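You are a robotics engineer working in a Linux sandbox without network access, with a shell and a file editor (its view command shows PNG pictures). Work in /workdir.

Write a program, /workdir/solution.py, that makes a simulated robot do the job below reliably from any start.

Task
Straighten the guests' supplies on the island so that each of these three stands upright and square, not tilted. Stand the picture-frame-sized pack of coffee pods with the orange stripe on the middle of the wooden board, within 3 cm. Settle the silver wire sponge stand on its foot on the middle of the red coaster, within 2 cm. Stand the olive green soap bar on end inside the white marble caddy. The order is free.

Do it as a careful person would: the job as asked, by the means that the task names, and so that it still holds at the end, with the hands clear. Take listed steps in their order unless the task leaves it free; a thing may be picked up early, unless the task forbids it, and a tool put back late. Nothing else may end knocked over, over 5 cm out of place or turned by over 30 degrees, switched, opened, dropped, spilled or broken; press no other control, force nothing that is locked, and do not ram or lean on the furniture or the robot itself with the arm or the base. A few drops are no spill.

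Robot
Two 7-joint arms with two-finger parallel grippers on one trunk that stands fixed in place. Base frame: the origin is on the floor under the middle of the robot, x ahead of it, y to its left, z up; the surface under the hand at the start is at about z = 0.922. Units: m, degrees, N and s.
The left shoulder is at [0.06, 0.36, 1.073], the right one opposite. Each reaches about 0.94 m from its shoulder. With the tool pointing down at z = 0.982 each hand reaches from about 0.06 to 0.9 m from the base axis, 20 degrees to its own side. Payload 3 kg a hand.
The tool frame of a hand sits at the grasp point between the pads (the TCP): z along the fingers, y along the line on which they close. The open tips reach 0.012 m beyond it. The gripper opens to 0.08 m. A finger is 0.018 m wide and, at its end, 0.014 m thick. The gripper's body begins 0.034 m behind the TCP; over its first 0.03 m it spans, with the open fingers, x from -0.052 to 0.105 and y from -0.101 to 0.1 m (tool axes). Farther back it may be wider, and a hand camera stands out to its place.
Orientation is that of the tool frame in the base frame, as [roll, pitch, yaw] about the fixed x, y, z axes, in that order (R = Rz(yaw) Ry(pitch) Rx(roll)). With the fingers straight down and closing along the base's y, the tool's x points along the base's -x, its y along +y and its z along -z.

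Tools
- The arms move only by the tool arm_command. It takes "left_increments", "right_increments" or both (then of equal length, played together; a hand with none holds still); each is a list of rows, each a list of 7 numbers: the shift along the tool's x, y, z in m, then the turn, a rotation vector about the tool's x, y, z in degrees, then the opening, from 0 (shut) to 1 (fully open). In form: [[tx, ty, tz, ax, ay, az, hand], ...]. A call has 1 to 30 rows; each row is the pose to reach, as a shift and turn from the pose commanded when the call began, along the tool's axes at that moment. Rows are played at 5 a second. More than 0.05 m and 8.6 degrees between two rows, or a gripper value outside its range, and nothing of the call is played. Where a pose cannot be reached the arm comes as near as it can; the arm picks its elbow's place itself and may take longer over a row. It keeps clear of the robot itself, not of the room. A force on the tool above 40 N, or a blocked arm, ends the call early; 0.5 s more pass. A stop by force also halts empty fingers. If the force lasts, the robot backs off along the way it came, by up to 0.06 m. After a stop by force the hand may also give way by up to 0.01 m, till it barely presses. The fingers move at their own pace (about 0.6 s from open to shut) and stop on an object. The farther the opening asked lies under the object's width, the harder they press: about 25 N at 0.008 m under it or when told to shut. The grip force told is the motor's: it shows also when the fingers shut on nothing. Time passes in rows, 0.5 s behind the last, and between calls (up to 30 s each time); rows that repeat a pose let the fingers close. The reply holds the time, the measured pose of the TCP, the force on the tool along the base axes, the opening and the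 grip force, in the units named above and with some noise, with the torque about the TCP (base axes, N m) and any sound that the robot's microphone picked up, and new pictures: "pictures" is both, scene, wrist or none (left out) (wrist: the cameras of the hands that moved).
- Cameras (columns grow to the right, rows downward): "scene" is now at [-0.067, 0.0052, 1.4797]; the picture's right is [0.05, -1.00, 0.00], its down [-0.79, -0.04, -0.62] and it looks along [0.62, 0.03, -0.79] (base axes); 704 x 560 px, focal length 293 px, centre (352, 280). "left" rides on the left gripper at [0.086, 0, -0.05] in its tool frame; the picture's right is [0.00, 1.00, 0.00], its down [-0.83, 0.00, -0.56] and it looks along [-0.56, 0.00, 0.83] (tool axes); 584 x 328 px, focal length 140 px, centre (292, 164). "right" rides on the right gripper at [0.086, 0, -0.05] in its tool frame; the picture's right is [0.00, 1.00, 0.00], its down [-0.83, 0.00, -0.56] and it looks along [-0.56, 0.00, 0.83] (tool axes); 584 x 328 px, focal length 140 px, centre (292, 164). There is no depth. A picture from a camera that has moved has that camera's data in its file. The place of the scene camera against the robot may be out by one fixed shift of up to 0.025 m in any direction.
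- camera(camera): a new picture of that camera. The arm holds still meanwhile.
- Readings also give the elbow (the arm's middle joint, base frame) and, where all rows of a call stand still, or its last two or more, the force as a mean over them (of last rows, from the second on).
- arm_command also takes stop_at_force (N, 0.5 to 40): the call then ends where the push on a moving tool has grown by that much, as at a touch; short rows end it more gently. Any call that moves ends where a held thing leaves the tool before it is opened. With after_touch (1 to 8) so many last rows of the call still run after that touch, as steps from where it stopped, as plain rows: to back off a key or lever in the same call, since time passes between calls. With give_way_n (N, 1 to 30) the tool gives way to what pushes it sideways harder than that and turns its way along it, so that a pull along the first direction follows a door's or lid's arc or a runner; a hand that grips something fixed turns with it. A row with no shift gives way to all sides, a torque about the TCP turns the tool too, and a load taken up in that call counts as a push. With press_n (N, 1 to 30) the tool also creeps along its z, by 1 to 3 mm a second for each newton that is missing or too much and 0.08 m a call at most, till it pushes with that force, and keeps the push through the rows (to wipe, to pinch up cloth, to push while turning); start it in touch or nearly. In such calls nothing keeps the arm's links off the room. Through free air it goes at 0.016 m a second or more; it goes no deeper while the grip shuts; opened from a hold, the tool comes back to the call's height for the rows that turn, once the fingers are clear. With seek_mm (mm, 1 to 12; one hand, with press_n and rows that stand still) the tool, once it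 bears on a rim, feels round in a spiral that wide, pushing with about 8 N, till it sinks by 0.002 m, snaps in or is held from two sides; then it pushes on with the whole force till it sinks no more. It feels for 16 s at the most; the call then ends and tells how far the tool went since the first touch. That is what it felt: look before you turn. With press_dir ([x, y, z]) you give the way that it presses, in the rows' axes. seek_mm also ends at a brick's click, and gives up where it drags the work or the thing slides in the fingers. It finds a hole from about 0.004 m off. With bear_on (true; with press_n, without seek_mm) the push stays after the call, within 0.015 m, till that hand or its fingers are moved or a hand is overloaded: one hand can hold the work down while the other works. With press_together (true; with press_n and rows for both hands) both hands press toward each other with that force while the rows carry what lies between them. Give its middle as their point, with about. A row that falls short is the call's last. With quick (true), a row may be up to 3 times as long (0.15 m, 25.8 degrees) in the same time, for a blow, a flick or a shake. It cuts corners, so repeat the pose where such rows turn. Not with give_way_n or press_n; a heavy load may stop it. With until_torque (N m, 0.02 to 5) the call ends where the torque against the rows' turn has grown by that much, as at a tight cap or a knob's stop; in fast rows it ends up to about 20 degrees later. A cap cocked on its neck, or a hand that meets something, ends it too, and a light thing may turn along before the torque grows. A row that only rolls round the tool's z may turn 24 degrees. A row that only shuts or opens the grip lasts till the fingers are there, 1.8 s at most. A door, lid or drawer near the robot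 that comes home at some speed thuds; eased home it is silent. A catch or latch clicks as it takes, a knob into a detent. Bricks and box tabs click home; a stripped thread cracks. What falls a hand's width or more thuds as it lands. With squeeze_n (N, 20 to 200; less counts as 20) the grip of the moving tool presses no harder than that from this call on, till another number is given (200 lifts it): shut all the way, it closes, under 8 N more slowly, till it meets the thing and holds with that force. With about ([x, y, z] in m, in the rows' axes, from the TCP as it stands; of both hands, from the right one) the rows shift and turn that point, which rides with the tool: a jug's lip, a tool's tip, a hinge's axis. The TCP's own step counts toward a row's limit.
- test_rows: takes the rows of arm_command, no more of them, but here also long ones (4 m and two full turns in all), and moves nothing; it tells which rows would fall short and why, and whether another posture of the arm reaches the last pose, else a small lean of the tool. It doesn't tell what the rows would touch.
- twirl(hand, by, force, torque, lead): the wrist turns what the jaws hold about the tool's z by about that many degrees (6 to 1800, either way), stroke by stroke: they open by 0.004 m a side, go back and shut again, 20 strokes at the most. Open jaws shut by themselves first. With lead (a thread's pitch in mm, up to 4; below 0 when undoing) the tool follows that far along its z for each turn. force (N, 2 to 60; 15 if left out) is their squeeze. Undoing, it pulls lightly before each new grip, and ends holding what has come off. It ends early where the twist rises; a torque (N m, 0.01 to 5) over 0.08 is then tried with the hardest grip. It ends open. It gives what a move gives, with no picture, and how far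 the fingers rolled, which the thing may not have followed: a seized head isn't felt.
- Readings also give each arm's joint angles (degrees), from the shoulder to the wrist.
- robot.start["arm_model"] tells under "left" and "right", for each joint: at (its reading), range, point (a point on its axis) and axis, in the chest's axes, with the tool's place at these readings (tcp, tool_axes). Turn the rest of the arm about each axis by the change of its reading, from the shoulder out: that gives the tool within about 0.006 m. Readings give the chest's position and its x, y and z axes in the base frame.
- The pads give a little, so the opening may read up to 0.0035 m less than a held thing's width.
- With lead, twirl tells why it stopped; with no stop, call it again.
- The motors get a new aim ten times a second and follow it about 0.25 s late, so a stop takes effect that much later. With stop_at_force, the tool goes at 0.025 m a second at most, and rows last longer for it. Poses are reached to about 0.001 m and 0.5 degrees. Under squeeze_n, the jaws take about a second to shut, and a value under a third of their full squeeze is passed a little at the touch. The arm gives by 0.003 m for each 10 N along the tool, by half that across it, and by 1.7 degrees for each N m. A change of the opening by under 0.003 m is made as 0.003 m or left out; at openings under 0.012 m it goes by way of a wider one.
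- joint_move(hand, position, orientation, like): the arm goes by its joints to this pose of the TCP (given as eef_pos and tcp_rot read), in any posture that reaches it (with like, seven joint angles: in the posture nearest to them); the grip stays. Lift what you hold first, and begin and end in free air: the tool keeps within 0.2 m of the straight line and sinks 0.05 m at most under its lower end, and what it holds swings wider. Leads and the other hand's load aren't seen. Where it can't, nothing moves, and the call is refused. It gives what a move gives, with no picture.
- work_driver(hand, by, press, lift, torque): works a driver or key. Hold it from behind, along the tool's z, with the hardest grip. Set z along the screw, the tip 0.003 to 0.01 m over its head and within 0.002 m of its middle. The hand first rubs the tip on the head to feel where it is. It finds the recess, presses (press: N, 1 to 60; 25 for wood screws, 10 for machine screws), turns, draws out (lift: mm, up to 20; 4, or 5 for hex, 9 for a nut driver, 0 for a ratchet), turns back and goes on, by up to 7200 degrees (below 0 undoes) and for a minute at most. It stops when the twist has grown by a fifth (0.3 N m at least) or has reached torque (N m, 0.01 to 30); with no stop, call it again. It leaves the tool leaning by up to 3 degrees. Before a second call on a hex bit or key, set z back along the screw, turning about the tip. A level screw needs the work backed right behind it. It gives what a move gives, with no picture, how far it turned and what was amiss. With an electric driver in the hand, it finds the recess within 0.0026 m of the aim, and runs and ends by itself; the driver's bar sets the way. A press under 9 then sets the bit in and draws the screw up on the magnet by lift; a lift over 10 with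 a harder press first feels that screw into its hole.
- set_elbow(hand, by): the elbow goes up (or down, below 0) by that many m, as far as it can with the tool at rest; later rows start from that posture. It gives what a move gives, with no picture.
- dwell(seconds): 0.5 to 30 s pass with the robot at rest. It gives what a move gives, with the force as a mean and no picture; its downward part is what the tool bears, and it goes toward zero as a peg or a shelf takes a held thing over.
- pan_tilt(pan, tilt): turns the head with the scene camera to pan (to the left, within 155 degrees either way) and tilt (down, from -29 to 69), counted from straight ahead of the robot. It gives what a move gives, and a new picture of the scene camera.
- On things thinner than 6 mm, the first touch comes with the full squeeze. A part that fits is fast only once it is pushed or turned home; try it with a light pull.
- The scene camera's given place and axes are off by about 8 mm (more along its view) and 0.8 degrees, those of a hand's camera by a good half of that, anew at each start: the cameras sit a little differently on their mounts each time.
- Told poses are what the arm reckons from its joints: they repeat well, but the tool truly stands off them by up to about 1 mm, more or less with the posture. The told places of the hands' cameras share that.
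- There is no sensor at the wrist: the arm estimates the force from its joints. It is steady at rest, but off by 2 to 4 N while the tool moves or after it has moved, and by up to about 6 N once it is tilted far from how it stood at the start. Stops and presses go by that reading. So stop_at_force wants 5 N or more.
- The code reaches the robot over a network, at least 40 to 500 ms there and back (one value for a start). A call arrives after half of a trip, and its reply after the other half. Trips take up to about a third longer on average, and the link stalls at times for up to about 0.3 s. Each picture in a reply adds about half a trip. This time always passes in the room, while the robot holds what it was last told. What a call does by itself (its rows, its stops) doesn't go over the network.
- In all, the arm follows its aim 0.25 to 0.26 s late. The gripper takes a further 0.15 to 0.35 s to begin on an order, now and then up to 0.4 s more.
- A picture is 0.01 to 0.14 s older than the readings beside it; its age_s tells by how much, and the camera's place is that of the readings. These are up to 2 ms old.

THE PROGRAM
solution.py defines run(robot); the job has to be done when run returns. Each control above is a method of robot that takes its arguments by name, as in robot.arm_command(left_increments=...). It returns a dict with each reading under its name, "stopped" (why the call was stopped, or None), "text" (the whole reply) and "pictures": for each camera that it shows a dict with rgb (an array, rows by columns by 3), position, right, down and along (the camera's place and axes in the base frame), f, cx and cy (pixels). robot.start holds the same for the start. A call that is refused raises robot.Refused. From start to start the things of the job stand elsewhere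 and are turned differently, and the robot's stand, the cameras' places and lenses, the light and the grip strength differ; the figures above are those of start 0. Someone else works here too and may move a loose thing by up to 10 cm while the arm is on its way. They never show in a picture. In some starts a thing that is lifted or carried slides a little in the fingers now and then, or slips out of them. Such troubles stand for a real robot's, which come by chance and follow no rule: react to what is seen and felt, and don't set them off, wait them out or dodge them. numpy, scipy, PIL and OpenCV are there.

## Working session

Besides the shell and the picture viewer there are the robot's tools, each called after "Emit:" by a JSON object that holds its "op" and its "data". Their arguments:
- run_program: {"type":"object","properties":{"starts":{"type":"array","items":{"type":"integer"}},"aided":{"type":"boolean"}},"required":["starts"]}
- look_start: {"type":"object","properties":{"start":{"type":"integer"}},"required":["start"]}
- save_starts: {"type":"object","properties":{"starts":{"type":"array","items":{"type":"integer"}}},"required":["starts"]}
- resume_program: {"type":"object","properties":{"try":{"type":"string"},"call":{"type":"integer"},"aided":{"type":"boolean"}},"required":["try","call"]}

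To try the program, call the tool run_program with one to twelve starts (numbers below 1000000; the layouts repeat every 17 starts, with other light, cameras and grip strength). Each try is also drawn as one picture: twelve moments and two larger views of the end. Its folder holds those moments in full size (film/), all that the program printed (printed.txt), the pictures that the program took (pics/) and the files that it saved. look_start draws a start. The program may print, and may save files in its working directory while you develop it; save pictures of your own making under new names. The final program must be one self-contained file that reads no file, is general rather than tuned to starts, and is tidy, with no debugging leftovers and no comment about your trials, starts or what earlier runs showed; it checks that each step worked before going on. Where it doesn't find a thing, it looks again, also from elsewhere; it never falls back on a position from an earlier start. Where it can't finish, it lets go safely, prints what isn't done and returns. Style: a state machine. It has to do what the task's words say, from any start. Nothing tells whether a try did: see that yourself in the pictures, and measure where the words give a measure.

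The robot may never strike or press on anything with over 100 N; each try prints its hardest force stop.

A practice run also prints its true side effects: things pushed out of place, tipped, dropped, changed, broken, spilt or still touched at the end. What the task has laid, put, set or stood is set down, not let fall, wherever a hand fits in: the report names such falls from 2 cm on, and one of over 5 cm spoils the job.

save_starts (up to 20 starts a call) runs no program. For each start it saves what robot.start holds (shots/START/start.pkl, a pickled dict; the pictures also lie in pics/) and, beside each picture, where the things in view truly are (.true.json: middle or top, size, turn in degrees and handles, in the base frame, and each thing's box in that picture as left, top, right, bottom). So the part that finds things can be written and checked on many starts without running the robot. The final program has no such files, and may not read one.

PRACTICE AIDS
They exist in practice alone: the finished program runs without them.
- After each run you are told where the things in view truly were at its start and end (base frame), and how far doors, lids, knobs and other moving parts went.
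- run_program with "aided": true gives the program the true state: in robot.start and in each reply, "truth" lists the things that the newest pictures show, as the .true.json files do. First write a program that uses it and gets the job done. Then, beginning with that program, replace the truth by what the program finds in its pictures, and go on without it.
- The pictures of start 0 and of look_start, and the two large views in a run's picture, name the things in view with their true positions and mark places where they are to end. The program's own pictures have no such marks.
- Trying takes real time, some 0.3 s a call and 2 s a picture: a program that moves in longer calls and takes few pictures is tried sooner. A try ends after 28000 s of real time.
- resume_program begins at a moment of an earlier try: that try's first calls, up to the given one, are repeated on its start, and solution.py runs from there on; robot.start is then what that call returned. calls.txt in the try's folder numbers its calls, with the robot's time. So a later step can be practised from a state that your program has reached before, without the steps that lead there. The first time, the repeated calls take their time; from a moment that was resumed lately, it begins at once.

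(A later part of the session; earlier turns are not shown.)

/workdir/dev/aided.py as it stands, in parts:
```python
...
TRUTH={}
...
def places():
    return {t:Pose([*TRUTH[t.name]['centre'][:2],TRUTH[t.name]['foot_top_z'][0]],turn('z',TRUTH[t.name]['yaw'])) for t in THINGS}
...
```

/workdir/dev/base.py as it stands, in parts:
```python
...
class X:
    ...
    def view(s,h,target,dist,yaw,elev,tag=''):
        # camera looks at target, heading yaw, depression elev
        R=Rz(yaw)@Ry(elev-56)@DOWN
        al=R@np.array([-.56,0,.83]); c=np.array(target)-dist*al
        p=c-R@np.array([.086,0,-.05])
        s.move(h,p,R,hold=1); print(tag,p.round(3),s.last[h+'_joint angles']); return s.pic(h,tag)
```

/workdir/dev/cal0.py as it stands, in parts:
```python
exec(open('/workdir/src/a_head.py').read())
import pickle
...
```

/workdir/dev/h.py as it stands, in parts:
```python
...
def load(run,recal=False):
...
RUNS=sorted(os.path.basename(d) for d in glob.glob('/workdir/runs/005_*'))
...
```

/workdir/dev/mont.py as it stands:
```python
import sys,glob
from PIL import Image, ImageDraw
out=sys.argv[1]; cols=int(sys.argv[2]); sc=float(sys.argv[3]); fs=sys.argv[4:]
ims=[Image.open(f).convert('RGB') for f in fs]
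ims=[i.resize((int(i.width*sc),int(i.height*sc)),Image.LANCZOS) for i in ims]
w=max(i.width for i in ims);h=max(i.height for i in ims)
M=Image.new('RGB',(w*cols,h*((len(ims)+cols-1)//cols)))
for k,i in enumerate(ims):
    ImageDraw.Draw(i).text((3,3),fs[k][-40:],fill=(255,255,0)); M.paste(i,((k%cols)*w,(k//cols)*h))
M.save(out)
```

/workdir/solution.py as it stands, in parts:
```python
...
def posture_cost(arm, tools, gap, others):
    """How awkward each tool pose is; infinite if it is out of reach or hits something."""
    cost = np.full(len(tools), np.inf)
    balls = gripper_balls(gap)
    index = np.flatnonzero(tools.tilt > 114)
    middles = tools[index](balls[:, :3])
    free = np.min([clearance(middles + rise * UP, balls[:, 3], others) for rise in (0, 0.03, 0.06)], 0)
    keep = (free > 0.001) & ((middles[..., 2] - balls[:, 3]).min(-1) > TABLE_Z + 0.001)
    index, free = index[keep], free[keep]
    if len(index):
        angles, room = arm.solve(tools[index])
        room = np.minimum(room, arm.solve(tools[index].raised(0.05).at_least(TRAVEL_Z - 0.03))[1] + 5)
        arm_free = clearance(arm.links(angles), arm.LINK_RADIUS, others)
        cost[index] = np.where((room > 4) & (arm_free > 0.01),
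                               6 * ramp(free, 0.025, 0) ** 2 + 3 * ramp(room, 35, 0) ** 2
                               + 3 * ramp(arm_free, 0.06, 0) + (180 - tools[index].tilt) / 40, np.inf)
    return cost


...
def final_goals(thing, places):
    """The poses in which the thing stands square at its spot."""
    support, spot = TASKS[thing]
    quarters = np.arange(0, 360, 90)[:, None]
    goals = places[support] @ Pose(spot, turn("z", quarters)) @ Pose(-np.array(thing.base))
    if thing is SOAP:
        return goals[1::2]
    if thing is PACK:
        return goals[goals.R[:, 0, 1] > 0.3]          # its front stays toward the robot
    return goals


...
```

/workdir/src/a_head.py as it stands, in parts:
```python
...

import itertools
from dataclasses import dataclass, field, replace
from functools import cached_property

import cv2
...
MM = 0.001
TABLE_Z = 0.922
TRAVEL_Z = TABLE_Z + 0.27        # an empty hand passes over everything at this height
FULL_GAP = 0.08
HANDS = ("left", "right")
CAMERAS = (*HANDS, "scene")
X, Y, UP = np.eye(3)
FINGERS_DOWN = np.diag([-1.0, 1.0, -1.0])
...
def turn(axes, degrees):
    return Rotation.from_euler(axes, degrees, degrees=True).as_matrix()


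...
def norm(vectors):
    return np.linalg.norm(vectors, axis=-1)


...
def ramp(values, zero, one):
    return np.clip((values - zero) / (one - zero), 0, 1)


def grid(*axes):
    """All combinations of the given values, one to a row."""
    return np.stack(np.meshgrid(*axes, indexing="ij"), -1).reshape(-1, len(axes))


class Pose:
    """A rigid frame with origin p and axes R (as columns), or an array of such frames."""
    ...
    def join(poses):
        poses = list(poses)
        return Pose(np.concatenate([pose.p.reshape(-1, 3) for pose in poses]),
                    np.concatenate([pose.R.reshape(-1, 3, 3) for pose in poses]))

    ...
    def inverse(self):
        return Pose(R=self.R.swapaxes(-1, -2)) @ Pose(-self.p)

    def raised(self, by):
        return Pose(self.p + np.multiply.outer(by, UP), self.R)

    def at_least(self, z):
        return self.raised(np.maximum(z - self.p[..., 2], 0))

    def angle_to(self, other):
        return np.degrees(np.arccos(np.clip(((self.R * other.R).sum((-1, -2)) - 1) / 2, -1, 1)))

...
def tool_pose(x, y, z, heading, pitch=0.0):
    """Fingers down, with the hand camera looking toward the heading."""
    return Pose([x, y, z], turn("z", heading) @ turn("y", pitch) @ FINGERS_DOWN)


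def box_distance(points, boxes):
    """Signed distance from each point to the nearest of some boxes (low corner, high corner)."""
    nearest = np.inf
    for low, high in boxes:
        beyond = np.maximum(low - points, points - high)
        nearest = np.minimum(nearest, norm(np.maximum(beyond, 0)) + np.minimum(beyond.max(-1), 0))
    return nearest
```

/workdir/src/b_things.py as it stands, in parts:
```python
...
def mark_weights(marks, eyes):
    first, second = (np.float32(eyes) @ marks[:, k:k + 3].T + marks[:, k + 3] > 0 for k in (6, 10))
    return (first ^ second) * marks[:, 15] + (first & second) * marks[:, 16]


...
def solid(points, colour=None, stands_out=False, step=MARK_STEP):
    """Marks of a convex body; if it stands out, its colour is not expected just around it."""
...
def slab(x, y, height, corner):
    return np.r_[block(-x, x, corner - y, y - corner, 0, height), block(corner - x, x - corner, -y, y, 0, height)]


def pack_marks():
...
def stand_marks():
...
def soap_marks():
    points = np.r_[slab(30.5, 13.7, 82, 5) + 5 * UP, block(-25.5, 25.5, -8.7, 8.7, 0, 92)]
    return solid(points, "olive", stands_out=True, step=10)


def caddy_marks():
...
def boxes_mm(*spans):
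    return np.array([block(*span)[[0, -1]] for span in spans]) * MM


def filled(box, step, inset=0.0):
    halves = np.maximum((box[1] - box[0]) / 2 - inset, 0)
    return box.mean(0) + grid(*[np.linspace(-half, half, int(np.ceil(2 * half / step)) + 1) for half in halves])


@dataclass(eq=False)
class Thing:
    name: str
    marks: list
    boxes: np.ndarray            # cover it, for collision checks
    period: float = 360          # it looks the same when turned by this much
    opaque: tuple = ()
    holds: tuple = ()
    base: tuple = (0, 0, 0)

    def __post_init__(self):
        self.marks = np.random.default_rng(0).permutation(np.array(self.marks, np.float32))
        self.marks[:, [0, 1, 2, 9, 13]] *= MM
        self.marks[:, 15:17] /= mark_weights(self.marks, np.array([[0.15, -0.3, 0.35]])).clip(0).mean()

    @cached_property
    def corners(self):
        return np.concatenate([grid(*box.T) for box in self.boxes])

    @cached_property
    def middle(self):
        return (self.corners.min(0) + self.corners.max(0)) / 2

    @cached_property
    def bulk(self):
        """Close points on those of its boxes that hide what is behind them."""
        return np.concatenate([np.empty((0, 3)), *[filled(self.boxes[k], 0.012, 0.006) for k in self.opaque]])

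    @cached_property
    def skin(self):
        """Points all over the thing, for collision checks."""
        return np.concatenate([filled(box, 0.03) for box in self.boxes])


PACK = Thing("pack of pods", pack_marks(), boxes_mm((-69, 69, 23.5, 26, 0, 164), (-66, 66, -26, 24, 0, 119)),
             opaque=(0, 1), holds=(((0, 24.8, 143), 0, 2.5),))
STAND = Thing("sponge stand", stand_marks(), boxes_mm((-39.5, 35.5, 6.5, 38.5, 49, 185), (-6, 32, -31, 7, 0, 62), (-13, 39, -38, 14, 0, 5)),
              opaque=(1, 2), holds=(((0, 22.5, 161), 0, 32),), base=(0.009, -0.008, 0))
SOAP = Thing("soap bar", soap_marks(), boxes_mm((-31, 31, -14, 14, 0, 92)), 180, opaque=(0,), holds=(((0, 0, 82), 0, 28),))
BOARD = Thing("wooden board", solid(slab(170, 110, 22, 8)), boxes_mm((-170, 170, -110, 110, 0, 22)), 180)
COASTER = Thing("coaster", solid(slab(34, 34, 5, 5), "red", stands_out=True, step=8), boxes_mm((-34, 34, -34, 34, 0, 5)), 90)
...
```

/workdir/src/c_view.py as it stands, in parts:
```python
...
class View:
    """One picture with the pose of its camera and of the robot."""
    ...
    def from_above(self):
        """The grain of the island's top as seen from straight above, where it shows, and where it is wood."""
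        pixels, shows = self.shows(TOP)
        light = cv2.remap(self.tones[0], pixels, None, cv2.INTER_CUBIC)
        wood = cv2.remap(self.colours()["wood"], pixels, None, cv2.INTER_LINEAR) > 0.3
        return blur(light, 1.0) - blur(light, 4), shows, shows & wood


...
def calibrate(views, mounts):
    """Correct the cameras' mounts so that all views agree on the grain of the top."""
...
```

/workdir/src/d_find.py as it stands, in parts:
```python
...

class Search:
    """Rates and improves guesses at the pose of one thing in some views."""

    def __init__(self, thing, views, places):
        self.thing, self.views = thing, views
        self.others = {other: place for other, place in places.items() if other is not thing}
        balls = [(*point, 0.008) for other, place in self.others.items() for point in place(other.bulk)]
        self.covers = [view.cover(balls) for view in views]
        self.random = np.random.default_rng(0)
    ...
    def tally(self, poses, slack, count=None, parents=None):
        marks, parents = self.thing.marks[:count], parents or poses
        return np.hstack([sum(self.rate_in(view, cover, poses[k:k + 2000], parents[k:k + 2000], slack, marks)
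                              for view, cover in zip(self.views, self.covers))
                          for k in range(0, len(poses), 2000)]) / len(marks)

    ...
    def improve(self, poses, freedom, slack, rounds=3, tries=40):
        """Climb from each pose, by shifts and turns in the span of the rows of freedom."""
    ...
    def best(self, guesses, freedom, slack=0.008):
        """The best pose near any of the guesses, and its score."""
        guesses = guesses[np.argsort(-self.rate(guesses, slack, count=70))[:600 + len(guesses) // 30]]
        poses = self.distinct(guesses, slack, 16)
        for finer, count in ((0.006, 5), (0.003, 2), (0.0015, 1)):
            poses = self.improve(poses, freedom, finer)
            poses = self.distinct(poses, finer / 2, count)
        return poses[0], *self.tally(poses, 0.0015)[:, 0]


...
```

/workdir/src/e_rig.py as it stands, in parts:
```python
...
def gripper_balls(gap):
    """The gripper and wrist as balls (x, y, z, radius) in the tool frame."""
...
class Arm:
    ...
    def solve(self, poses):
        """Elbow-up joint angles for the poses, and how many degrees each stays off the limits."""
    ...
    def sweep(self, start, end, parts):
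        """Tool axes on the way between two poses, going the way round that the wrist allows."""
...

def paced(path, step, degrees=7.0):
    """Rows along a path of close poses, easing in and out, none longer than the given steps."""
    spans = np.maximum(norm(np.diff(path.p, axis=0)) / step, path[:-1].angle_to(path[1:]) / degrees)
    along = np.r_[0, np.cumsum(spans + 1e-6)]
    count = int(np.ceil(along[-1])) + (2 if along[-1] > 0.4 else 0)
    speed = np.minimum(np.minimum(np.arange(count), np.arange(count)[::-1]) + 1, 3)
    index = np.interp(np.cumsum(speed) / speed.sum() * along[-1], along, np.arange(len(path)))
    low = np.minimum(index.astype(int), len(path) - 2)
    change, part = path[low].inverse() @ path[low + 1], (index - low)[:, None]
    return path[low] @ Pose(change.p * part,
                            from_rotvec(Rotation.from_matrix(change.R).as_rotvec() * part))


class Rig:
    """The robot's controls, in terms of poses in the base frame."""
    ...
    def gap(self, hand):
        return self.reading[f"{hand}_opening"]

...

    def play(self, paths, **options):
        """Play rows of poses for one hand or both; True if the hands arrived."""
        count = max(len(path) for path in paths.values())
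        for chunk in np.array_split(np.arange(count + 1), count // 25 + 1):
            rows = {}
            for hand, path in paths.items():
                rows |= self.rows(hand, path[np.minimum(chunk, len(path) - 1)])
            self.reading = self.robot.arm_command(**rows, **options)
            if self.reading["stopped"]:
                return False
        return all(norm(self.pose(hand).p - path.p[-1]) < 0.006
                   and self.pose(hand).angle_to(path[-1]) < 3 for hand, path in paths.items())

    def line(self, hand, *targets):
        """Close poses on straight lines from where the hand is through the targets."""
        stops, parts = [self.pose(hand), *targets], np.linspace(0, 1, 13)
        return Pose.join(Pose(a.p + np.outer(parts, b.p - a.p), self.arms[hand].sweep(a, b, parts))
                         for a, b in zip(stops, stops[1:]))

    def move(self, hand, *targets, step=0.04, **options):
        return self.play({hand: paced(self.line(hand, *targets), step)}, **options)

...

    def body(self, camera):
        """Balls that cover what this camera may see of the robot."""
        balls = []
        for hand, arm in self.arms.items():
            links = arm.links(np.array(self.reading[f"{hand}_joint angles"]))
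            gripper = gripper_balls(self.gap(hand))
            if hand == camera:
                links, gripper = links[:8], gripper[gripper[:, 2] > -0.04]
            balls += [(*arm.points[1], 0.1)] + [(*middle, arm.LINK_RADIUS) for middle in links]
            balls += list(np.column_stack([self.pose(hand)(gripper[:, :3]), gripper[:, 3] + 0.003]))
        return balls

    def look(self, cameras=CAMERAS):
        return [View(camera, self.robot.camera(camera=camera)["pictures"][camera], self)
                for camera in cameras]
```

```bash
cd /workdir && python - <<'E'
s=open('/workdir/src/b_things.py').read()
s=s[:s.index('@dataclass(eq=False)')]+'''@dataclass(eq=False)
class Thing:
    name: str
    marks: list
    boxes: np.ndarray            # cover it, for collision checks
    least_fit: float             # score for each view's worth of marks, to count as seen
    period: float = 360          # it looks the same when turned by this much
    opaque: slice = field(default_factory=lambda: slice(None))   # the boxes that hide what is behind
    holds: tuple = ()            # point, turn of the jaws from its y axis, width there, extra cost
    squeeze: float = 40
    base: tuple = (0, 0, 0)      # the point that goes on the middle of its spot

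    def __post_init__(self):
        self.marks = np.random.default_rng(0).permutation(np.array(self.marks, np.float32))
        self.marks[:, [0, 1, 2, 9, 13]] *= MM
        self.marks[:, 15:17] /= mark_weights(self.marks, np.array([[0.15, -0.3, 0.35]])).clip(0).mean()
        self.corners = np.concatenate([grid(*box.T) for box in self.boxes])
        self.middle = (self.corners.min(0) + self.corners.max(0)) / 2
        self.skin = np.concatenate([filled(box, 0.03) for box in self.boxes])
        self.bulk = np.reshape([point for box in self.boxes[self.opaque]
                                for point in filled(box, 0.012, 0.006)], (-1, 3))

    def rests(self):
        """The ways in which it can lie or stand on a level top."""
        hull = ConvexHull(self.corners)
        normals, face = np.unique(hull.equations[:, :3].round(3), axis=0, return_inverse=True)
        a, b, c = hull.points[hull.simplices.T]
        areas = np.bincount(face, norm(np.cross(b - a, c - a)))
        return [Rotation.align_vectors(-UP, normal)[0].as_matrix() for normal in normals[areas > areas.max() / 6]]


PACK = Thing("pack of pods", pack_marks(), least_fit=0.12, squeeze=20,
             boxes=boxes_mm((-69, 69, 23.5, 26, 0, 164), (-66, 66, -26, 24, 0, 119)),
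             holds=(((0, 24.8, 143), 0, 2.5, 0),))
STAND = Thing("sponge stand", stand_marks(), least_fit=0.02, opaque=slice(1, 3), base=(0.009, -0.008, 0),
              boxes=boxes_mm((-39.5, 35.5, 6.5, 38.5, 49, 185), (-6, 31, -30.5, 6.5, 0, 62),
                             (-13, 38, -38, 14, 0, 5)),
              holds=(((0, 22.5, 161), 0, 32, 0), ((31, 22.5, 160), 0, 32, 3), ((-35, 22.5, 160), 0, 32, 3),
                     ((12.5, -12, 46), 90, 37, 4), ((-2, 36.5, 150), 90, 75, 10), ((-2, 8.5, 150), 90, 75, 10)))
SOAP = Thing("soap bar", soap_marks(), boxes_mm((-31, 31, -14, 14, 0, 92)), least_fit=0.15, period=180,
             holds=(((0, 0, 82), 0, 28, 0), ((8, 0, 66), 0, 28, 2), ((-8, 0, 66), 0, 28, 2),
                    ((0, 5, 62), 90, 62, 3), ((0, -5, 62), 90, 62, 3)))
BOARD = Thing("wooden board", solid(slab(170, 110, 22, 8)), boxes_mm((-170, 170, -110, 110, 0, 22)),
              least_fit=0.2, period=180, opaque=slice(0))
COASTER = Thing("coaster", solid(slab(34, 34, 5, 5), "red", stands_out=True, step=8),
                boxes_mm((-34, 34, -34, 34, 0, 5)), least_fit=0.12, period=90, opaque=slice(0))
CADDY = Thing("caddy", caddy_marks(), least_fit=0.14, opaque=slice(1, None), boxes=boxes_mm(
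    (-80, 80, -48, 48, 0, 7), (-80, 80, 42, 48, 0, 125),
    (-50, 50, -48, -42, 0, 64), (-80, -50, -48, -42, 0, 78), (50, 80, -48, -42, 0, 78),
    *[(x, x + 6, y, y + 32, 0, z) for x in (-80, 74) for y, z in ((-48, 89), (-16, 99), (16, 110))],
    (-36, -6, -32, -2, 0, 60), (-30, -12, -26, -8, 0, 99), (-62, -42, 4, 24, 0, 115)))
THINGS = (COASTER, SOAP, PACK, CADDY, BOARD, STAND)
TASKS = {PACK: (BOARD, (0, 0, 0.022)), SOAP: (CADDY, (0.028, 0, 0.007)), STAND: (COASTER, (0, 0, 0.005))}
'''
open('/workdir/src/b_things.py','w').write(s)

s=open('/workdir/src/d_find.py').read()
s=s.replace('''class Search:''','''ANY_WAY = np.eye(6)              # shifts along x, y, z and turns about them
ON_THE_LEVEL = ANY_WAY[[0, 1, 5]]
SEARCH_STEP = 0.016
WHOLE_TOP = grid(np.arange(0.12, 0.88, SEARCH_STEP), np.arange(-0.45, 0.6, SEARCH_STEP), [TABLE_Z])


@dataclass
class Fit:
    pose: Pose
    score: float
    sight: float                 # how many views' worth of marks were in sight


class Search:''')
s=s[:s.index("        return poses[0], *self.tally")]+'''        return self.fit(poses[0])

    def fit(self, pose):
        return Fit(pose, *self.tally(Pose.join([pose]), 0.0015)[:, 0])

    def convincing(self, fit):
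        return fit.score > self.thing.least_fit * max(fit.sight, len(self.views) / 4)


def around(point, radius, step=SEARCH_STEP):
    """Spots on the top near a point."""
    line = step * np.arange(-round(radius / step), round(radius / step) + 1)
    offsets = grid(line, line, [0])
    return (*point[:2], TABLE_Z) + offsets[norm(offsets) < radius + step / 2]


class Scene:
    """What is known of the island: where the things are, and where its top is free."""

    def __init__(self):
        self.places = {}
        self.lost = dict.fromkeys(THINGS)           # with the point where each was last seen
        self.room_map = None

    def middle(self, thing):
        return self.places[thing](thing.middle)

    def lose(self, thing):
        self.lost[thing] = self.places.pop(thing)(thing.middle)

    def chart(self, views):
        """Note how far each spot of the top is from its edge and from the clutter on it."""
        shows, wood = np.sum([view.from_above()[1:] for view in views], 0)
        bare = wood > np.maximum(0.35 * shows, 1)
        for thing, place in self.places.items():
            outline = [(thing.corners.min(0) - UP, thing.corners.max(0))]
            bare |= box_distance(place.inverse()(TOP), outline) < 0.025
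        self.room_map = CELL * ndimage.distance_transform_edt(ndimage.binary_closing(bare, iterations=2))

    def room(self, points):
        cells = (points - TOP[0, 0])[..., :2] / CELL
        return ndimage.map_coordinates(self.room_map, np.moveaxis(cells, -1, 0), order=0)

    def ground(self, thing, points):
        """The height of what the thing would stand on at the points."""
        heights = np.zeros(np.shape(points)[:-1])
        for support, _ in TASKS.values():
            if thing in TASKS and support in self.places:
                size = support.boxes[0, 1]
                inside = (abs(self.places[support].inverse()(points)) < size)[..., :2].all(-1)
                heights = np.maximum(heights, inside * size[2])
        return TABLE_Z + heights

    def guesses(self, thing, spots, rests):
        """The thing with its middle over each spot, at rest in each way and turned all round."""
        poses = []
        for rest in rests:
            axes = turn("z", np.arange(0, thing.period, 15)[:, None]) @ rest
            sheet = Pose.join([Pose(spots[:, None] - axes @ thing.middle, axes)])
            low = sheet.p[:, 2] + (thing.corners @ rest[2]).min()
            poses.append(sheet.raised(self.ground(thing, sheet(thing.middle)) - low))
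        return Pose.join(poses)

    def find(self, thing, views, spots, fallen):
        """Search the spots for a lost thing; if it may have fallen, also as it would lie or lean."""
        search = Search(thing, views, self.places)
        fit = search.best(self.guesses(thing, spots, thing.rests() if fallen else [np.eye(3)]), ON_THE_LEVEL)
        if fallen:
            fit = self.leaning(search, fit)
        if search.convincing(fit):
            self.places[thing] = fit.pose
            del self.lost[thing]

    @staticmethod
    def leaning(search, fit):
        """A freely turned pose near the fit if that is clearly better, else the fit itself."""
        thing, count = search.thing, 12000
        axes = Rotation.random(count, search.random).as_matrix()
        middles = fit.pose(thing.middle) + search.random.normal(0, 0.012, (count, 3))
        guesses = Pose(middles - axes @ thing.middle, axes)
        guesses = guesses.raised(np.maximum(TABLE_Z - guesses(thing.corners)[..., 2].min(1), 0))
        free = Pose.join([search.best(guesses, ANY_WAY).pose, fit.pose])
        free = search.best(search.improve(free, ANY_WAY, 0.006, rounds=5), ANY_WAY)
        fit = free if free.score > fit.score + 0.04 * fit.sight else fit
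        if thing is SOAP and fit.pose.tilt > 90:
            return replace(fit, pose=fit.pose @ SOAP_TURNED_OVER)
        return fit

    def follow(self, views, things, focus=None):
        """Check that the things are where they were, and follow or lose those that are not."""
        for thing in [thing for thing in things if thing in self.places]:
            search, place = Search(thing, views, self.places), self.places[thing]
            old, near = search.fit(place), search.best(Pose.join([place]), ON_THE_LEVEL)
            far = search.best(self.guesses(thing, around(self.middle(thing), 0.12), [place.R]), ON_THE_LEVEL)
            if old.sight < 0.7 and thing is not focus:
                continue
            new = far if far.score > 1.2 * near.score + 0.03 else near
            if not search.convincing(new):
                self.lose(thing)
            elif old.score < (0.95 if thing is focus else 0.7) * new.score:
                self.places[thing] = new.pose

    def follow_in_hand(self, views, thing, tool):
        """Correct the place of a held thing if it has slid or swung between the pads."""
        search, place = Search(thing, views, self.places), self.places[thing]
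        slides = np.kron(np.eye(2), tool.R.T)[[0, 2, 4]]
        old, new = search.fit(place), search.best(search.improve(Pose.join([place]), slides, 0.008), slides)
        if search.convincing(new) and new.score > old.score + 0.04 * old.sight:
            self.places[thing] = new.pose
'''
open('/workdir/src/d_find.py','w').write(s)
s=open('/workdir/src/b_things.py').read()
s=s.replace('BOARD = Thing(','SOAP_TURNED_OVER = Pose(2 * SOAP.middle, turn("x", 180))\nBOARD = Thing(')
open('/workdir/src/b_things.py','w').write(s)

s=open('/workdir/src/a_head.py').read()
s=s.replace('''    def at_least(self''','''    def backed(self, by):
        return self @ Pose(-by * UP)

    def at_least(self''').replace("from dataclasses import dataclass, field, replace\n","from dataclasses import dataclass, field, replace\nfrom enum import Enum, auto\n")
s=s.replace('''def box_distance''','''def looking_at(point, x, y, z=TRAVEL_Z + 0.02):
    """The tool at the given place, with the point in clear sight of its camera."""
    way = point - (x, y, z)
    slope = np.degrees(np.arctan2(norm(way[:2]) + 0.086, 0.05 - way[2]))
    return tool_pose(x, y, z, np.degrees(np.arctan2(way[1], way[0])), np.clip(25 - slope, -35, 15))


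def box_distance''')
open('/workdir/src/a_head.py','w').write(s)

s=open('/workdir/src/e_rig.py').read()
old=s[s.index('    def play(self'):s.index('    def line(self')]
new='''    def is_at(self, hand, pose):
        return norm(self.pose(hand).p - pose.p) < 0.008 and self.pose(hand).angle_to(pose) < 3

    def play(self, paths, step, degrees=7.0, **options):
        """Follow a path of close poses with one hand or with both; True if the hands arrived."""
        calls = max(len(paced(path, step, degrees)) for path in paths.values()) // 26 + 1
        for call in range(calls):
            legs = {hand: paced(path, step, degrees, (call / calls, (call + 1) / calls))
                    for hand, path in paths.items()}
            index, rows = np.arange(max(map(len, legs.values())) + 1), {}
            for hand, leg in legs.items():
                rows |= self.rows(hand, leg[np.minimum(index, len(leg) - 1)])
            self.reading = self.robot.arm_command(**rows, **options)
            if self.reading["stopped"] or not all(self.is_at(hand, leg[-1]) for hand, leg in legs.items()):
                return False
        return True

'''
s=s.replace(old,new)
old=s[s.index('    def move(self'):s.index('    def body(self')]
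new='''    def move(self, hand, *targets, step=0.015, **options):
        return self.play({hand: self.line(hand, *targets)}, step, **options)

    def travel(self, **targets):
        """Take empty hands over the top of everything to their targets; True if they arrived."""
        for hand in targets:
            if self.pose(hand).p[2] < TRAVEL_Z - 0.01:
                self.move(hand, self.pose(hand).at_least(TRAVEL_Z), step=0.035)
        if any(self.pose(hand).p[2] < TRAVEL_Z - 0.05 for hand in targets):
            return False
        return self.play({hand: self.line(hand, target.at_least(TRAVEL_Z))
                          for hand, target in targets.items()}, 0.04)

    def unwind(self, hand):
        """Bring a raised arm back to its plain elbow-up posture."""
        pose = self.pose(hand).at_least(TRAVEL_Z + 0.05)
        plain = self.arms[hand].solve(Pose.join([pose]))[0][0]
        if abs(plain - self.reading[f"{hand}_joint angles"]).max() > 45 and self.move(hand, pose, step=0.035):
            with contextlib.suppress(self.robot.Refused):
                self.reading = self.robot.joint_move(hand=hand, position=pose.p.tolist(), like=plain.tolist(),
                                                     orientation=self.reading[f"{hand}_tcp_rot"])

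    def set_gap(self, hand, gap, **options):
        self.asked_gap[hand] = gap
        self.reading = self.robot.arm_command(**self.rows(hand, Pose.join([self.pose(hand)] * 3)), **options)

'''
s=s.replace(old,new)
old=s[s.index('def paced('):s.index('    low = np.minimum(index')]
new='''def paced(path, step, degrees, share=(0, 1)):
    """Rows along a share of a path, easing in and out, none longer than the given steps."""
    spans = np.maximum(norm(np.diff(path.p, axis=0)) / step, path[:-1].angle_to(path[1:]) / degrees)
    along = np.r_[0, np.cumsum(spans + 1e-6)]
    first, last = np.multiply(share, along[-1])
    count = int(np.ceil(last - first)) + 2
    speed = np.minimum(np.minimum(np.arange(count), np.arange(count)[::-1]) + 1, 3)
    index = np.interp(first + np.cumsum(speed) / speed.sum() * (last - first), along, np.arange(len(path)))
'''
s=s.replace(old,new)
open('/workdir/src/e_rig.py','w').write(s)
E
sed -i 's/^import itertools/import contextlib\nimport itertools\nfrom collections import Counter/' src/a_head.py
cat > src/f_plan.py <<'E'


# ------------------------------------------------------------------------------ planning

CARRY_HEIGHT = 0.03              # of a carried thing over the bare top
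CLUTTER_HEIGHT = 0.035           # of the towels and other low things on the top
CARRY_MARGIN = 0.018             # between the carried thing, or the gripper, and any other thing
STAND_OFF = 0.06                 # the hand comes in and goes out along its fingers for this far


@dataclass
class Plan:
    thing: Thing
    hand: str
    grasp: Pose                  # the tool in the thing's frame
    width: float                 # of the thing between the pads
    start: Pose                  # of the thing
    goal: Pose
    final: bool                  # False for a stop on the bare top, to take a new grip
    cost: float


def open_gap(width):
    return min(width + 0.034, FULL_GAP)


def release_gap(width):
    return min(width + 0.009, FULL_GAP)


def clearance(points, radii, places):
    """Least distance from each set of balls to the things at their places, up to 0.1 m."""
    distance = np.full(points.shape[:-1], 0.1 + np.max(radii))
    for thing, place in places.items():
        local = (points - place.p) @ place.R
        near = (abs(local - thing.middle) < thing.corners.max(0) - thing.middle + distance[..., None]).all(-1)
        distance[near] = np.minimum(distance[near], box_distance(local[near], thing.boxes))
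    return (distance - radii).min(-1)


def posture_cost(arm, tools, gap, others):
    """How awkward each tool pose is; infinite if it is out of reach or hits something."""
    cost = np.full(len(tools), np.inf)
    balls = gripper_balls(gap)
    lowest = (tools(balls[:, :3])[..., 2] - balls[:, 3]).min(-1)
    index = np.flatnonzero((tools.tilt > 114) & (lowest > TABLE_Z + 0.001))
    way_in = (tools, tools.backed(STAND_OFF / 2), tools.backed(STAND_OFF), tools.backed(STAND_OFF).raised(0.05))
    free = np.min([clearance(poses[index](balls[:, :3]), balls[:, 3], others) for poses in way_in], 0)
    index, free = index[free > 0.001], free[free > 0.001]
    if len(index):
        angles, room = arm.solve(tools[index])
        room = np.minimum(room, arm.solve(tools[index].backed(STAND_OFF).at_least(TRAVEL_Z))[1] + 5)
        links = arm.links(angles)[:, 4:]
        arm_free = np.minimum(clearance(links, 0, others), links[..., 2].min(-1) - TABLE_Z) - arm.LINK_RADIUS
        cost[index] = np.where((room > 4) & (arm_free > 0.01),
                               6 * ramp(free, 0.025, 0) ** 2 + 3 * ramp(room, 35, 0) ** 2
                               + 3 * ramp(arm_free, 0.035, 0) + (180 - tools[index].tilt) / 40, np.inf)
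    return cost


def grasps(thing):
    """For each hold of the thing: its width, its cost, and the tool poses that leave the thing untouched."""
    for point, heading, width, cost in thing.holds:
        angles = grid([heading, heading + 180], [0, -10, 10, -20, 20, -30, 30, -40, 40, -50, 50, -60, 60])
        poses = Pose(np.array(point) * MM, turn("ZY", angles) @ FINGERS_DOWN)
        balls = gripper_balls(open_gap(width * MM))
        yield width * MM, cost, poses[clearance(poses(balls[:, :3]), balls[:, 3], {thing: Pose()}) > 0.002]


class Planner:
    """Chooses hand, grip, goal and route for a thing."""

    def __init__(self, rig, scene):
        self.rig, self.scene = rig, scene
        self.failures = []                           # hands and tool poses that did not work out

    def others(self, *things):
        return {other: place for other, place in self.scene.places.items() if other not in things}

    def final_goals(self, thing):
        """The poses in which the thing stands square at its spot."""
        support, spot = TASKS[thing]
        quarters = turn("z", np.arange(0, 360, 90)[:, None])
        goals = self.scene.places[support] @ Pose(spot, quarters) @ Pose(-np.array(thing.base))
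        if thing is SOAP:
            return goals[1::2]                       # beside the stoppers it fits only crosswise
        if thing is PACK:
            return goals[goals.R[:, 0, 1] > 0.3]     # its front stays toward the robot
        return goals

    def stopovers(self, thing):
        """Upright poses for the thing on free spots of the top nearby."""
        middle = self.scene.middle(thing)
        spots = around(middle, 0.3, 0.05)
        free = np.minimum(self.scene.room(spots), clearance(spots[:, None], 0, self.others(thing)))
        spots = spots[free > norm(thing.corners[:, :2]).max() + 0.02]
        spots = spots[np.argsort(norm(spots - middle) + norm(spots - MIDDLE_OF_WORK))[:6]]
        return Pose.join([Pose(spots[:, None], turn("z", np.arange(0, 360, 30)[:, None]))])

    def awkwardness(self, hand, tools, gap, thing):
        cost = posture_cost(self.rig.arms[hand], tools, gap, self.others(thing))
        for failed_hand, failed in self.failures:
            cost += 5 * ((failed_hand == hand) & (norm(tools.p - failed.p) < 0.02) & (tools.angle_to(failed) < 25))
        return cost

    def options(self, thing, start, goals, final, held):
        """The best plan for each hand and hold."""
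        free = clearance(goals(thing.skin), 0, self.others(thing, TASKS[thing][0]))
        goal_cost = np.where(free > 0.004, 4 * ramp(free, 0.04, 0) ** 2, np.inf) + goals.angle_to(start) / 200
        choices = ([(held.hand, (held.width, 0, Pose.join([held.grasp])))] if held
                   else itertools.product(HANDS, grasps(thing)))
        for hand, (width, extra, poses) in choices:
            pick = np.zeros(1) if held else extra + self.awkwardness(hand, start @ poses, open_gap(width), thing)
            a, b = grid(np.flatnonzero(np.isfinite(pick)), np.flatnonzero(np.isfinite(goal_cost))).T
            cost = pick[a] + goal_cost[b] + self.awkwardness(hand, goals[b] @ poses[a], release_gap(width), thing)
            if np.isfinite(cost).any():
                k = cost.argmin()
                yield Plan(thing, hand, poses[a[k]], width, start, goals[b[k]], final, cost[k])

    def plan(self, thing, held=None):
        """The least awkward way to take the thing to its spot or, failing that, to a free one; or None."""
        place = self.scene.places[thing]
        starts = [place, place @ SOAP_TURNED_OVER] if thing is SOAP and not held else [place]
        for final in (True, False) if TASKS[thing][0] in self.scene.places else (False,):
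            goals = self.final_goals(thing) if final else self.stopovers(thing)
            plans = [plan for start in starts for plan in self.options(thing, start, goals, final, held)]
            for plan in sorted(plans, key=lambda plan: plan.cost):
                if (route := self.route(plan)) is not None:
                    lift = route.p[:, 2].max() - (plan.goal @ plan.grasp).p[2]
                    return replace(plan, cost=plan.cost + 40 * lift + 30 * (not final))
        return None

    def route(self, plan):
        """Tool poses that take the thing over its goal, round other things rather than over them."""
        thing, arm, others = plan.thing, self.rig.arms[plan.hand], self.others(plan.thing)
        tool, parts = plan.start @ plan.grasp, np.linspace(0, 1, 33)
        ends = np.array([plan.start(thing.middle), plan.goal(thing.middle)]) * (1, 1, 0)
        reach = min(norm(ends[1] - ends[0]), 0.25)
        bows = [0 * X, *reach * turn("z", np.arange(0, 360, 60)[:, None]) @ X] if reach > 0.1 else [0 * X]
        routes = []
        for span in ((0, 0.85), (0.3, 0.6)):
            axes = arm.sweep(tool, plan.goal @ plan.grasp, ramp(parts, *span)) @ plan.grasp.R.T
            for early, late in itertools.product(bows, bows):
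                middles = (ends[0] + np.outer(parts, ends[1] - ends[0])
                           + np.outer(3 * parts * (1 - parts) ** 2, early) + np.outer(3 * parts ** 2 * (1 - parts), late))
                routes.append(self.lifted(plan, Pose(middles - axes @ thing.middle, axes), others))
        for _, path in sorted(routes, key=lambda route: route[0])[:30]:
            angles, room = arm.solve(path)
            if room.min() > 0 and clearance(arm.links(angles), arm.LINK_RADIUS, others).min() > 0.005:
                return Pose.join([tool, path])
        return None

    def lifted(self, plan, track, others):
        """The cost of carrying the thing along a track, and the tool's path just high enough for it."""
        thing, balls = plan.thing, gripper_balls(plan.width)
        track = track.raised(TABLE_Z - track(thing.corners)[..., 2].min(-1))
        points = np.hstack([track(thing.skin) - 0.01 * UP, track(plan.grasp(balls[:, :3]))])
        radii = np.r_[np.zeros(len(thing.skin)), balls[:, 3]]
        steps = norm(np.diff(track.p[:, :2], axis=0)) + track[:-1].angle_to(track[1:]) / 1000
        along = np.r_[0, np.cumsum(steps)]
        margin = np.minimum(CARRY_MARGIN, 0.005 + 0.15 * np.minimum(along, along[-1] - along))
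        room = self.scene.room(track(thing.corners)).min(-1)
        height = np.where(room > 0, CARRY_HEIGHT, CLUTTER_HEIGHT + CARRY_MARGIN)
        blocked = np.arange(len(track))
        while len(blocked):
            lack = margin[blocked] - clearance(points[blocked] + height[blocked, None, None] * UP, radii, others)
            blocked = blocked[lack > 0]
            height[blocked] += lack[lack > 0] + 0.004
        height = (height - 1.5 * np.maximum(abs(along[:, None] - along) - 0.015, 0)).max(1)
        cost = steps @ (1 + 20 * height + 6 * ramp(room, 0.06, 0))[1:] + 15 * height.max()
        return cost, track.raised(height) @ plan.grasp
E
cat > src/g_job.py <<'E'


# ------------------------------------------------------------------------------ the job

TOUR = (((0.30, 0.27, 1.20, -10, 15), (0.30, -0.15, 1.24, 10, 15)),       # viewpoints, left and right
        ((0.56, 0.26, 1.26, -150, 0), (0.56, -0.16, 1.21, 150, 0)),
        ((0.42, 0.40, 1.27, -80, -5), (0.42, -0.32, 1.27, 80, -5)))
PRIORITY = {PACK: 3, SOAP: 7, STAND: 0}
MOST_APPROACHES = 9
MOST_SEARCHES = 3
MOST_AIMS = 8
MOST_STEPS = 250


class State(Enum):
    SURVEY = auto()
    SEEK = auto()
    CHOOSE = auto()
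    APPROACH = auto()
    GRASP = auto()
    CARRY = auto()
    AIM = auto()
    SET_DOWN = auto()
    RELEASE = auto()
    RECOVER = auto()
    REVIEW = auto()
    FINISH = auto()
    DONE = auto()


class Job:
    """The state machine.  Each state is the method of that name, which returns the next state."""

    def __init__(self, robot):
        self.robot, self.rig, self.scene = robot, Rig(robot), Scene()
        self.planner = Planner(self.rig, self.scene)
        self.plan = self.route = None
        self.gripping = self.reviewed = False
        self.placed = set()                          # things that the hand has set down at their spots
        self.approaches, self.searches, self.aims = Counter(), Counter(), 0

    def run(self):
        state = State.SURVEY
        for step in itertools.count():
            if step == MOST_STEPS:
                state = State.FINISH
            try:
                state = getattr(self, state.name.lower())()
            except self.robot.Refused as refusal:
                print(f"{state.name}: refused: {refusal}")
                state = State.FINISH if state is not State.FINISH else State.DONE
            if state is State.DONE:
                return

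    # -------------------------------------------------------------------------- states

    def survey(self):
        """Look from all round, true up the cameras and find the things."""
        self.rig.reading = self.robot.pan_tilt(pan=4, tilt=48)
        views = self.rig.look() + self.tour()
        calibrate(views, self.rig.mounts)
        for thing in THINGS:
            self.scene.find(thing, views, WHOLE_TOP, fallen=False)
        self.scene.chart(views)
        return State.CHOOSE

    def seek(self):
        """Look for a lost thing: first closely where it was last seen, then all over from new places."""
        thing = self.to_seek()[0]
        last_seen, earlier = self.scene.lost[thing], self.searches[thing]
        if last_seen is not None and not earlier:
            views, spots = self.circle(last_seen), around(last_seen, 0.2)
        else:
            views, spots = self.tour(shift=(0.08 * (-1) ** earlier, 0, 0.03 * earlier)), WHOLE_TOP
        self.scene.follow(views, THINGS)
        self.scene.find(thing, views, spots, fallen=thing in TASKS)
        self.searches[thing] = earlier + 1 if thing in self.scene.lost else 0
        return State.CHOOSE

    def choose(self):
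        """Take on the thing that is easiest to move now."""
        if self.to_seek():
            return State.SEEK
        plans = [self.planner.plan(thing) for thing, (support, _) in TASKS.items()
                 if {thing, support} <= set(self.scene.places) and not self.is_done(thing)
                 and self.approaches[thing] < MOST_APPROACHES]
        self.plan = min(filter(None, plans), key=lambda plan: plan.cost - PRIORITY[plan.thing], default=None)
        if self.plan:
            return State.APPROACH
        return State.FINISH if self.reviewed else State.REVIEW

    def approach(self):
        """Bring the open hand to the thing, checking on the way that nothing has been moved."""
        plan, rig = self.plan, self.rig
        self.approaches[plan.thing] += 1
        self.reviewed = False
        self.scene.places[plan.thing] = plan.start
        self.make_way()
        rig.unwind(plan.hand)
        rig.asked_gap[plan.hand] = open_gap(plan.width)
        if not rig.travel(**{plan.hand: self.grip_pose().backed(STAND_OFF)}):
            return self.back_off(self.grip_pose())
        for stand_off, step in ((STAND_OFF, 0.025), (0, 0.005)):
            if self.sees_change():
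                return State.CHOOSE
            guard = {} if stand_off else {"stop_at_force": 7}
            if not rig.move(plan.hand, self.grip_pose().backed(STAND_OFF), self.grip_pose().backed(stand_off),
                            step=step, **guard):
                return self.back_off(self.grip_pose())
        return State.GRASP

    def grasp(self):
        """Shut the jaws and check that the thing is between them."""
        plan, rig = self.plan, self.rig
        tool = rig.pose(plan.hand)
        plan.start = tool @ plan.grasp.inverse()
        self.route = self.planner.route(plan)
        if self.route is None:
            return self.back_off(tool)
        if self.sees_change([plan.thing]):
            return State.RECOVER
        self.placed.discard(plan.thing)
        rig.set_gap(plan.hand, 0, squeeze_n=plan.thing.squeeze)
        self.gripping, self.aims = True, 0
        return State.CARRY if self.holds() else self.back_off(tool)

    def carry(self):
        """Follow the route; on a long one, stop a little short to look at the goal."""
        plan, route = self.plan, self.route
        to_go = norm((route.p - route.p[-1])[:, :2])
        if to_go[0] > 0.13:
            route = route[:np.flatnonzero(to_go > 0.07)[-1] + 1]
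        arrived = self.rig.play({plan.hand: route}, step=0.018, degrees=5)
        if not self.holds():
            return State.RECOVER
        if not arrived:
            self.planner.failures.append((plan.hand, plan.goal @ plan.grasp))
        return State.AIM

    def aim(self):
        """See how the thing sits in the hand and where its goal is now."""
        plan, scene, tool = self.plan, self.scene, self.rig.pose(self.plan.hand)
        thing, support = plan.thing, TASKS[plan.thing][0]
        self.aims += 1
        views = self.rig.look()
        scene.follow_in_hand(views, thing, tool)
        scene.follow(views, [support], focus=support)
        plan.grasp = scene.places[thing].inverse() @ tool
        self.plan = self.planner.plan(thing, held=plan) if self.aims < MOST_AIMS else None
        if self.plan is None:
            self.plan = plan
            return State.FINISH
        self.route = self.planner.route(self.plan)
        self.rig.set_gap(plan.hand, 0)
        if not self.holds():
            return State.RECOVER
        return State.SET_DOWN if norm((self.route.p[-1] - tool.p)[:2]) < 0.015 else State.CARRY

    def set_down(self):
        """Lower the thing until it is felt to stand."""
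        plan, rig = self.plan, self.rig
        above, goal = rig.pose(plan.hand), plan.goal @ plan.grasp
        if rig.move(plan.hand, goal.at_least(above.p[2]), goal.raised(0.008), step=0.005, stop_at_force=7):
            rig.move(plan.hand, goal.raised(-0.015), step=0.001, stop_at_force=5)
        if not self.holds():
            return State.RECOVER
        if rig.reading["stopped"] and rig.pose(plan.hand).p[2] < goal.p[2] + 0.02:
            return State.RELEASE
        rig.move(plan.hand, rig.pose(plan.hand).at_least(above.p[2]))
        return State.AIM if self.holds() else State.RECOVER

    def release(self):
        """Let go, draw back and see that the thing stays as it was put."""
        self.let_go()
        self.scene.places[self.plan.thing] = self.plan.goal
        self.scene.follow(self.rig.look(), THINGS, focus=self.plan.thing)
        if self.plan.final:
            self.placed.add(self.plan.thing)
        return State.CHOOSE

    def recover(self):
        """The thing is not in the hand as it should be: draw back, and find out how it lies."""
        self.let_go()
        if self.plan.thing in self.scene.places:
            self.scene.lose(self.plan.thing)
        return State.CHOOSE

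    def review(self):
        """With the hands clear, look at everything once more from all round."""
        views = self.tour()
        for thing in [thing for thing in THINGS if thing in self.scene.places]:
            self.scene.lose(thing)
            self.scene.find(thing, views, around(self.scene.lost[thing], 0.12), fallen=thing in TASKS)
        self.reviewed = True
        return State.CHOOSE

    def finish(self):
        """Put down whatever is still held, and say what is not done."""
        if self.gripping:
            hand = self.plan.hand
            drop = self.scene.places[self.plan.thing](self.plan.thing.corners)[:, 2].min() - TABLE_Z
            self.rig.move(hand, self.rig.pose(hand).raised(-drop - 0.01), step=0.002, stop_at_force=6)
            self.let_go()
        for thing, (support, _) in TASKS.items():
            if not self.is_done(thing):
                print(f"Not done: the {thing.name} does not stand at its place ({support.name}).")
        return State.DONE

    # -------------------------------------------------------------------------- steps and checks

    def to_seek(self):
        return [thing for thing in self.scene.lost if self.searches[thing] < MOST_SEARCHES]

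    def is_done(self, thing):
        (support, spot), places = TASKS[thing], self.scene.places
        if thing not in self.placed or thing not in places or support not in places:
            return False
        pose = places[support].inverse() @ places[thing]
        offset = pose(thing.base) - spot
        return pose.tilt < 4 and abs(offset[2]) < 0.006 and norm(offset[:2]) < (0.007 if thing is STAND else 0.02)

    def grip_pose(self):
        return self.scene.places[self.plan.thing] @ self.plan.grasp

    def holds(self):
        """Whether the thing is between the jaws; its place goes along with the hand."""
        plan, rig = self.plan, self.rig
        self.scene.places[plan.thing] = rig.pose(plan.hand) @ plan.grasp.inverse()
        return ("left the tool" not in (rig.reading["stopped"] or "")
                and max(plan.width - 0.006, plan.width / 2) < rig.gap(plan.hand) < plan.width + 0.005)

    def sees_change(self, things=THINGS):
        """Look again; True if a thing is no longer about where the plan has it."""
        before = dict(self.scene.places)
        self.scene.follow(self.rig.look(), things, focus=self.plan.thing)
        after = self.scene.places
        return any(thing not in after or norm(after[thing](thing.corners) - place(thing.corners)).max() > 0.012
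                   for thing, place in before.items())

    def back_off(self, tool):
        self.planner.failures.append((self.plan.hand, tool))
        return State.RECOVER

    def let_go(self):
        plan, rig = self.plan, self.rig
        if self.gripping:
            rig.set_gap(plan.hand, release_gap(max(plan.width, rig.gap(plan.hand))))
            self.gripping = False
        rig.move(plan.hand, rig.pose(plan.hand).backed(STAND_OFF))
        rig.asked_gap[plan.hand] = FULL_GAP

    def make_way(self):
        """Send the idle hand aside, where its camera sees the work."""
        idle, side = ("right", -1) if self.plan.hand == "left" else ("left", 1)
        ends = np.array([self.plan.start.p, self.plan.goal.p])
        y = side * np.clip((side * ends[:, 1]).max() + 0.36, 0.35, 0.7)
        self.rig.travel(**{idle: looking_at(ends.mean(0), 0.45, y)})

    def tour(self, shift=(0, 0, 0)):
        """Views of the whole top."""
        return self.views_from([[Pose(shift) @ tool_pose(*place) for place in stop] for stop in TOUR])

    def circle(self, point):
        """Views from all round one point."""
        x, y = np.clip(point[:2], (0.33, -0.3), (0.55, 0.35))
        return self.views_from([(looking_at(point, x + ahead, y + 0.19), looking_at(point, x - ahead, y - 0.19))
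                                for ahead in (0.13, 0, -0.13)])

    def views_from(self, stops):
        views = []
        for left, right in stops:
            if not self.rig.travel(left=left, right=right):
                self.rig.travel(left=left)
                self.rig.travel(right=right)
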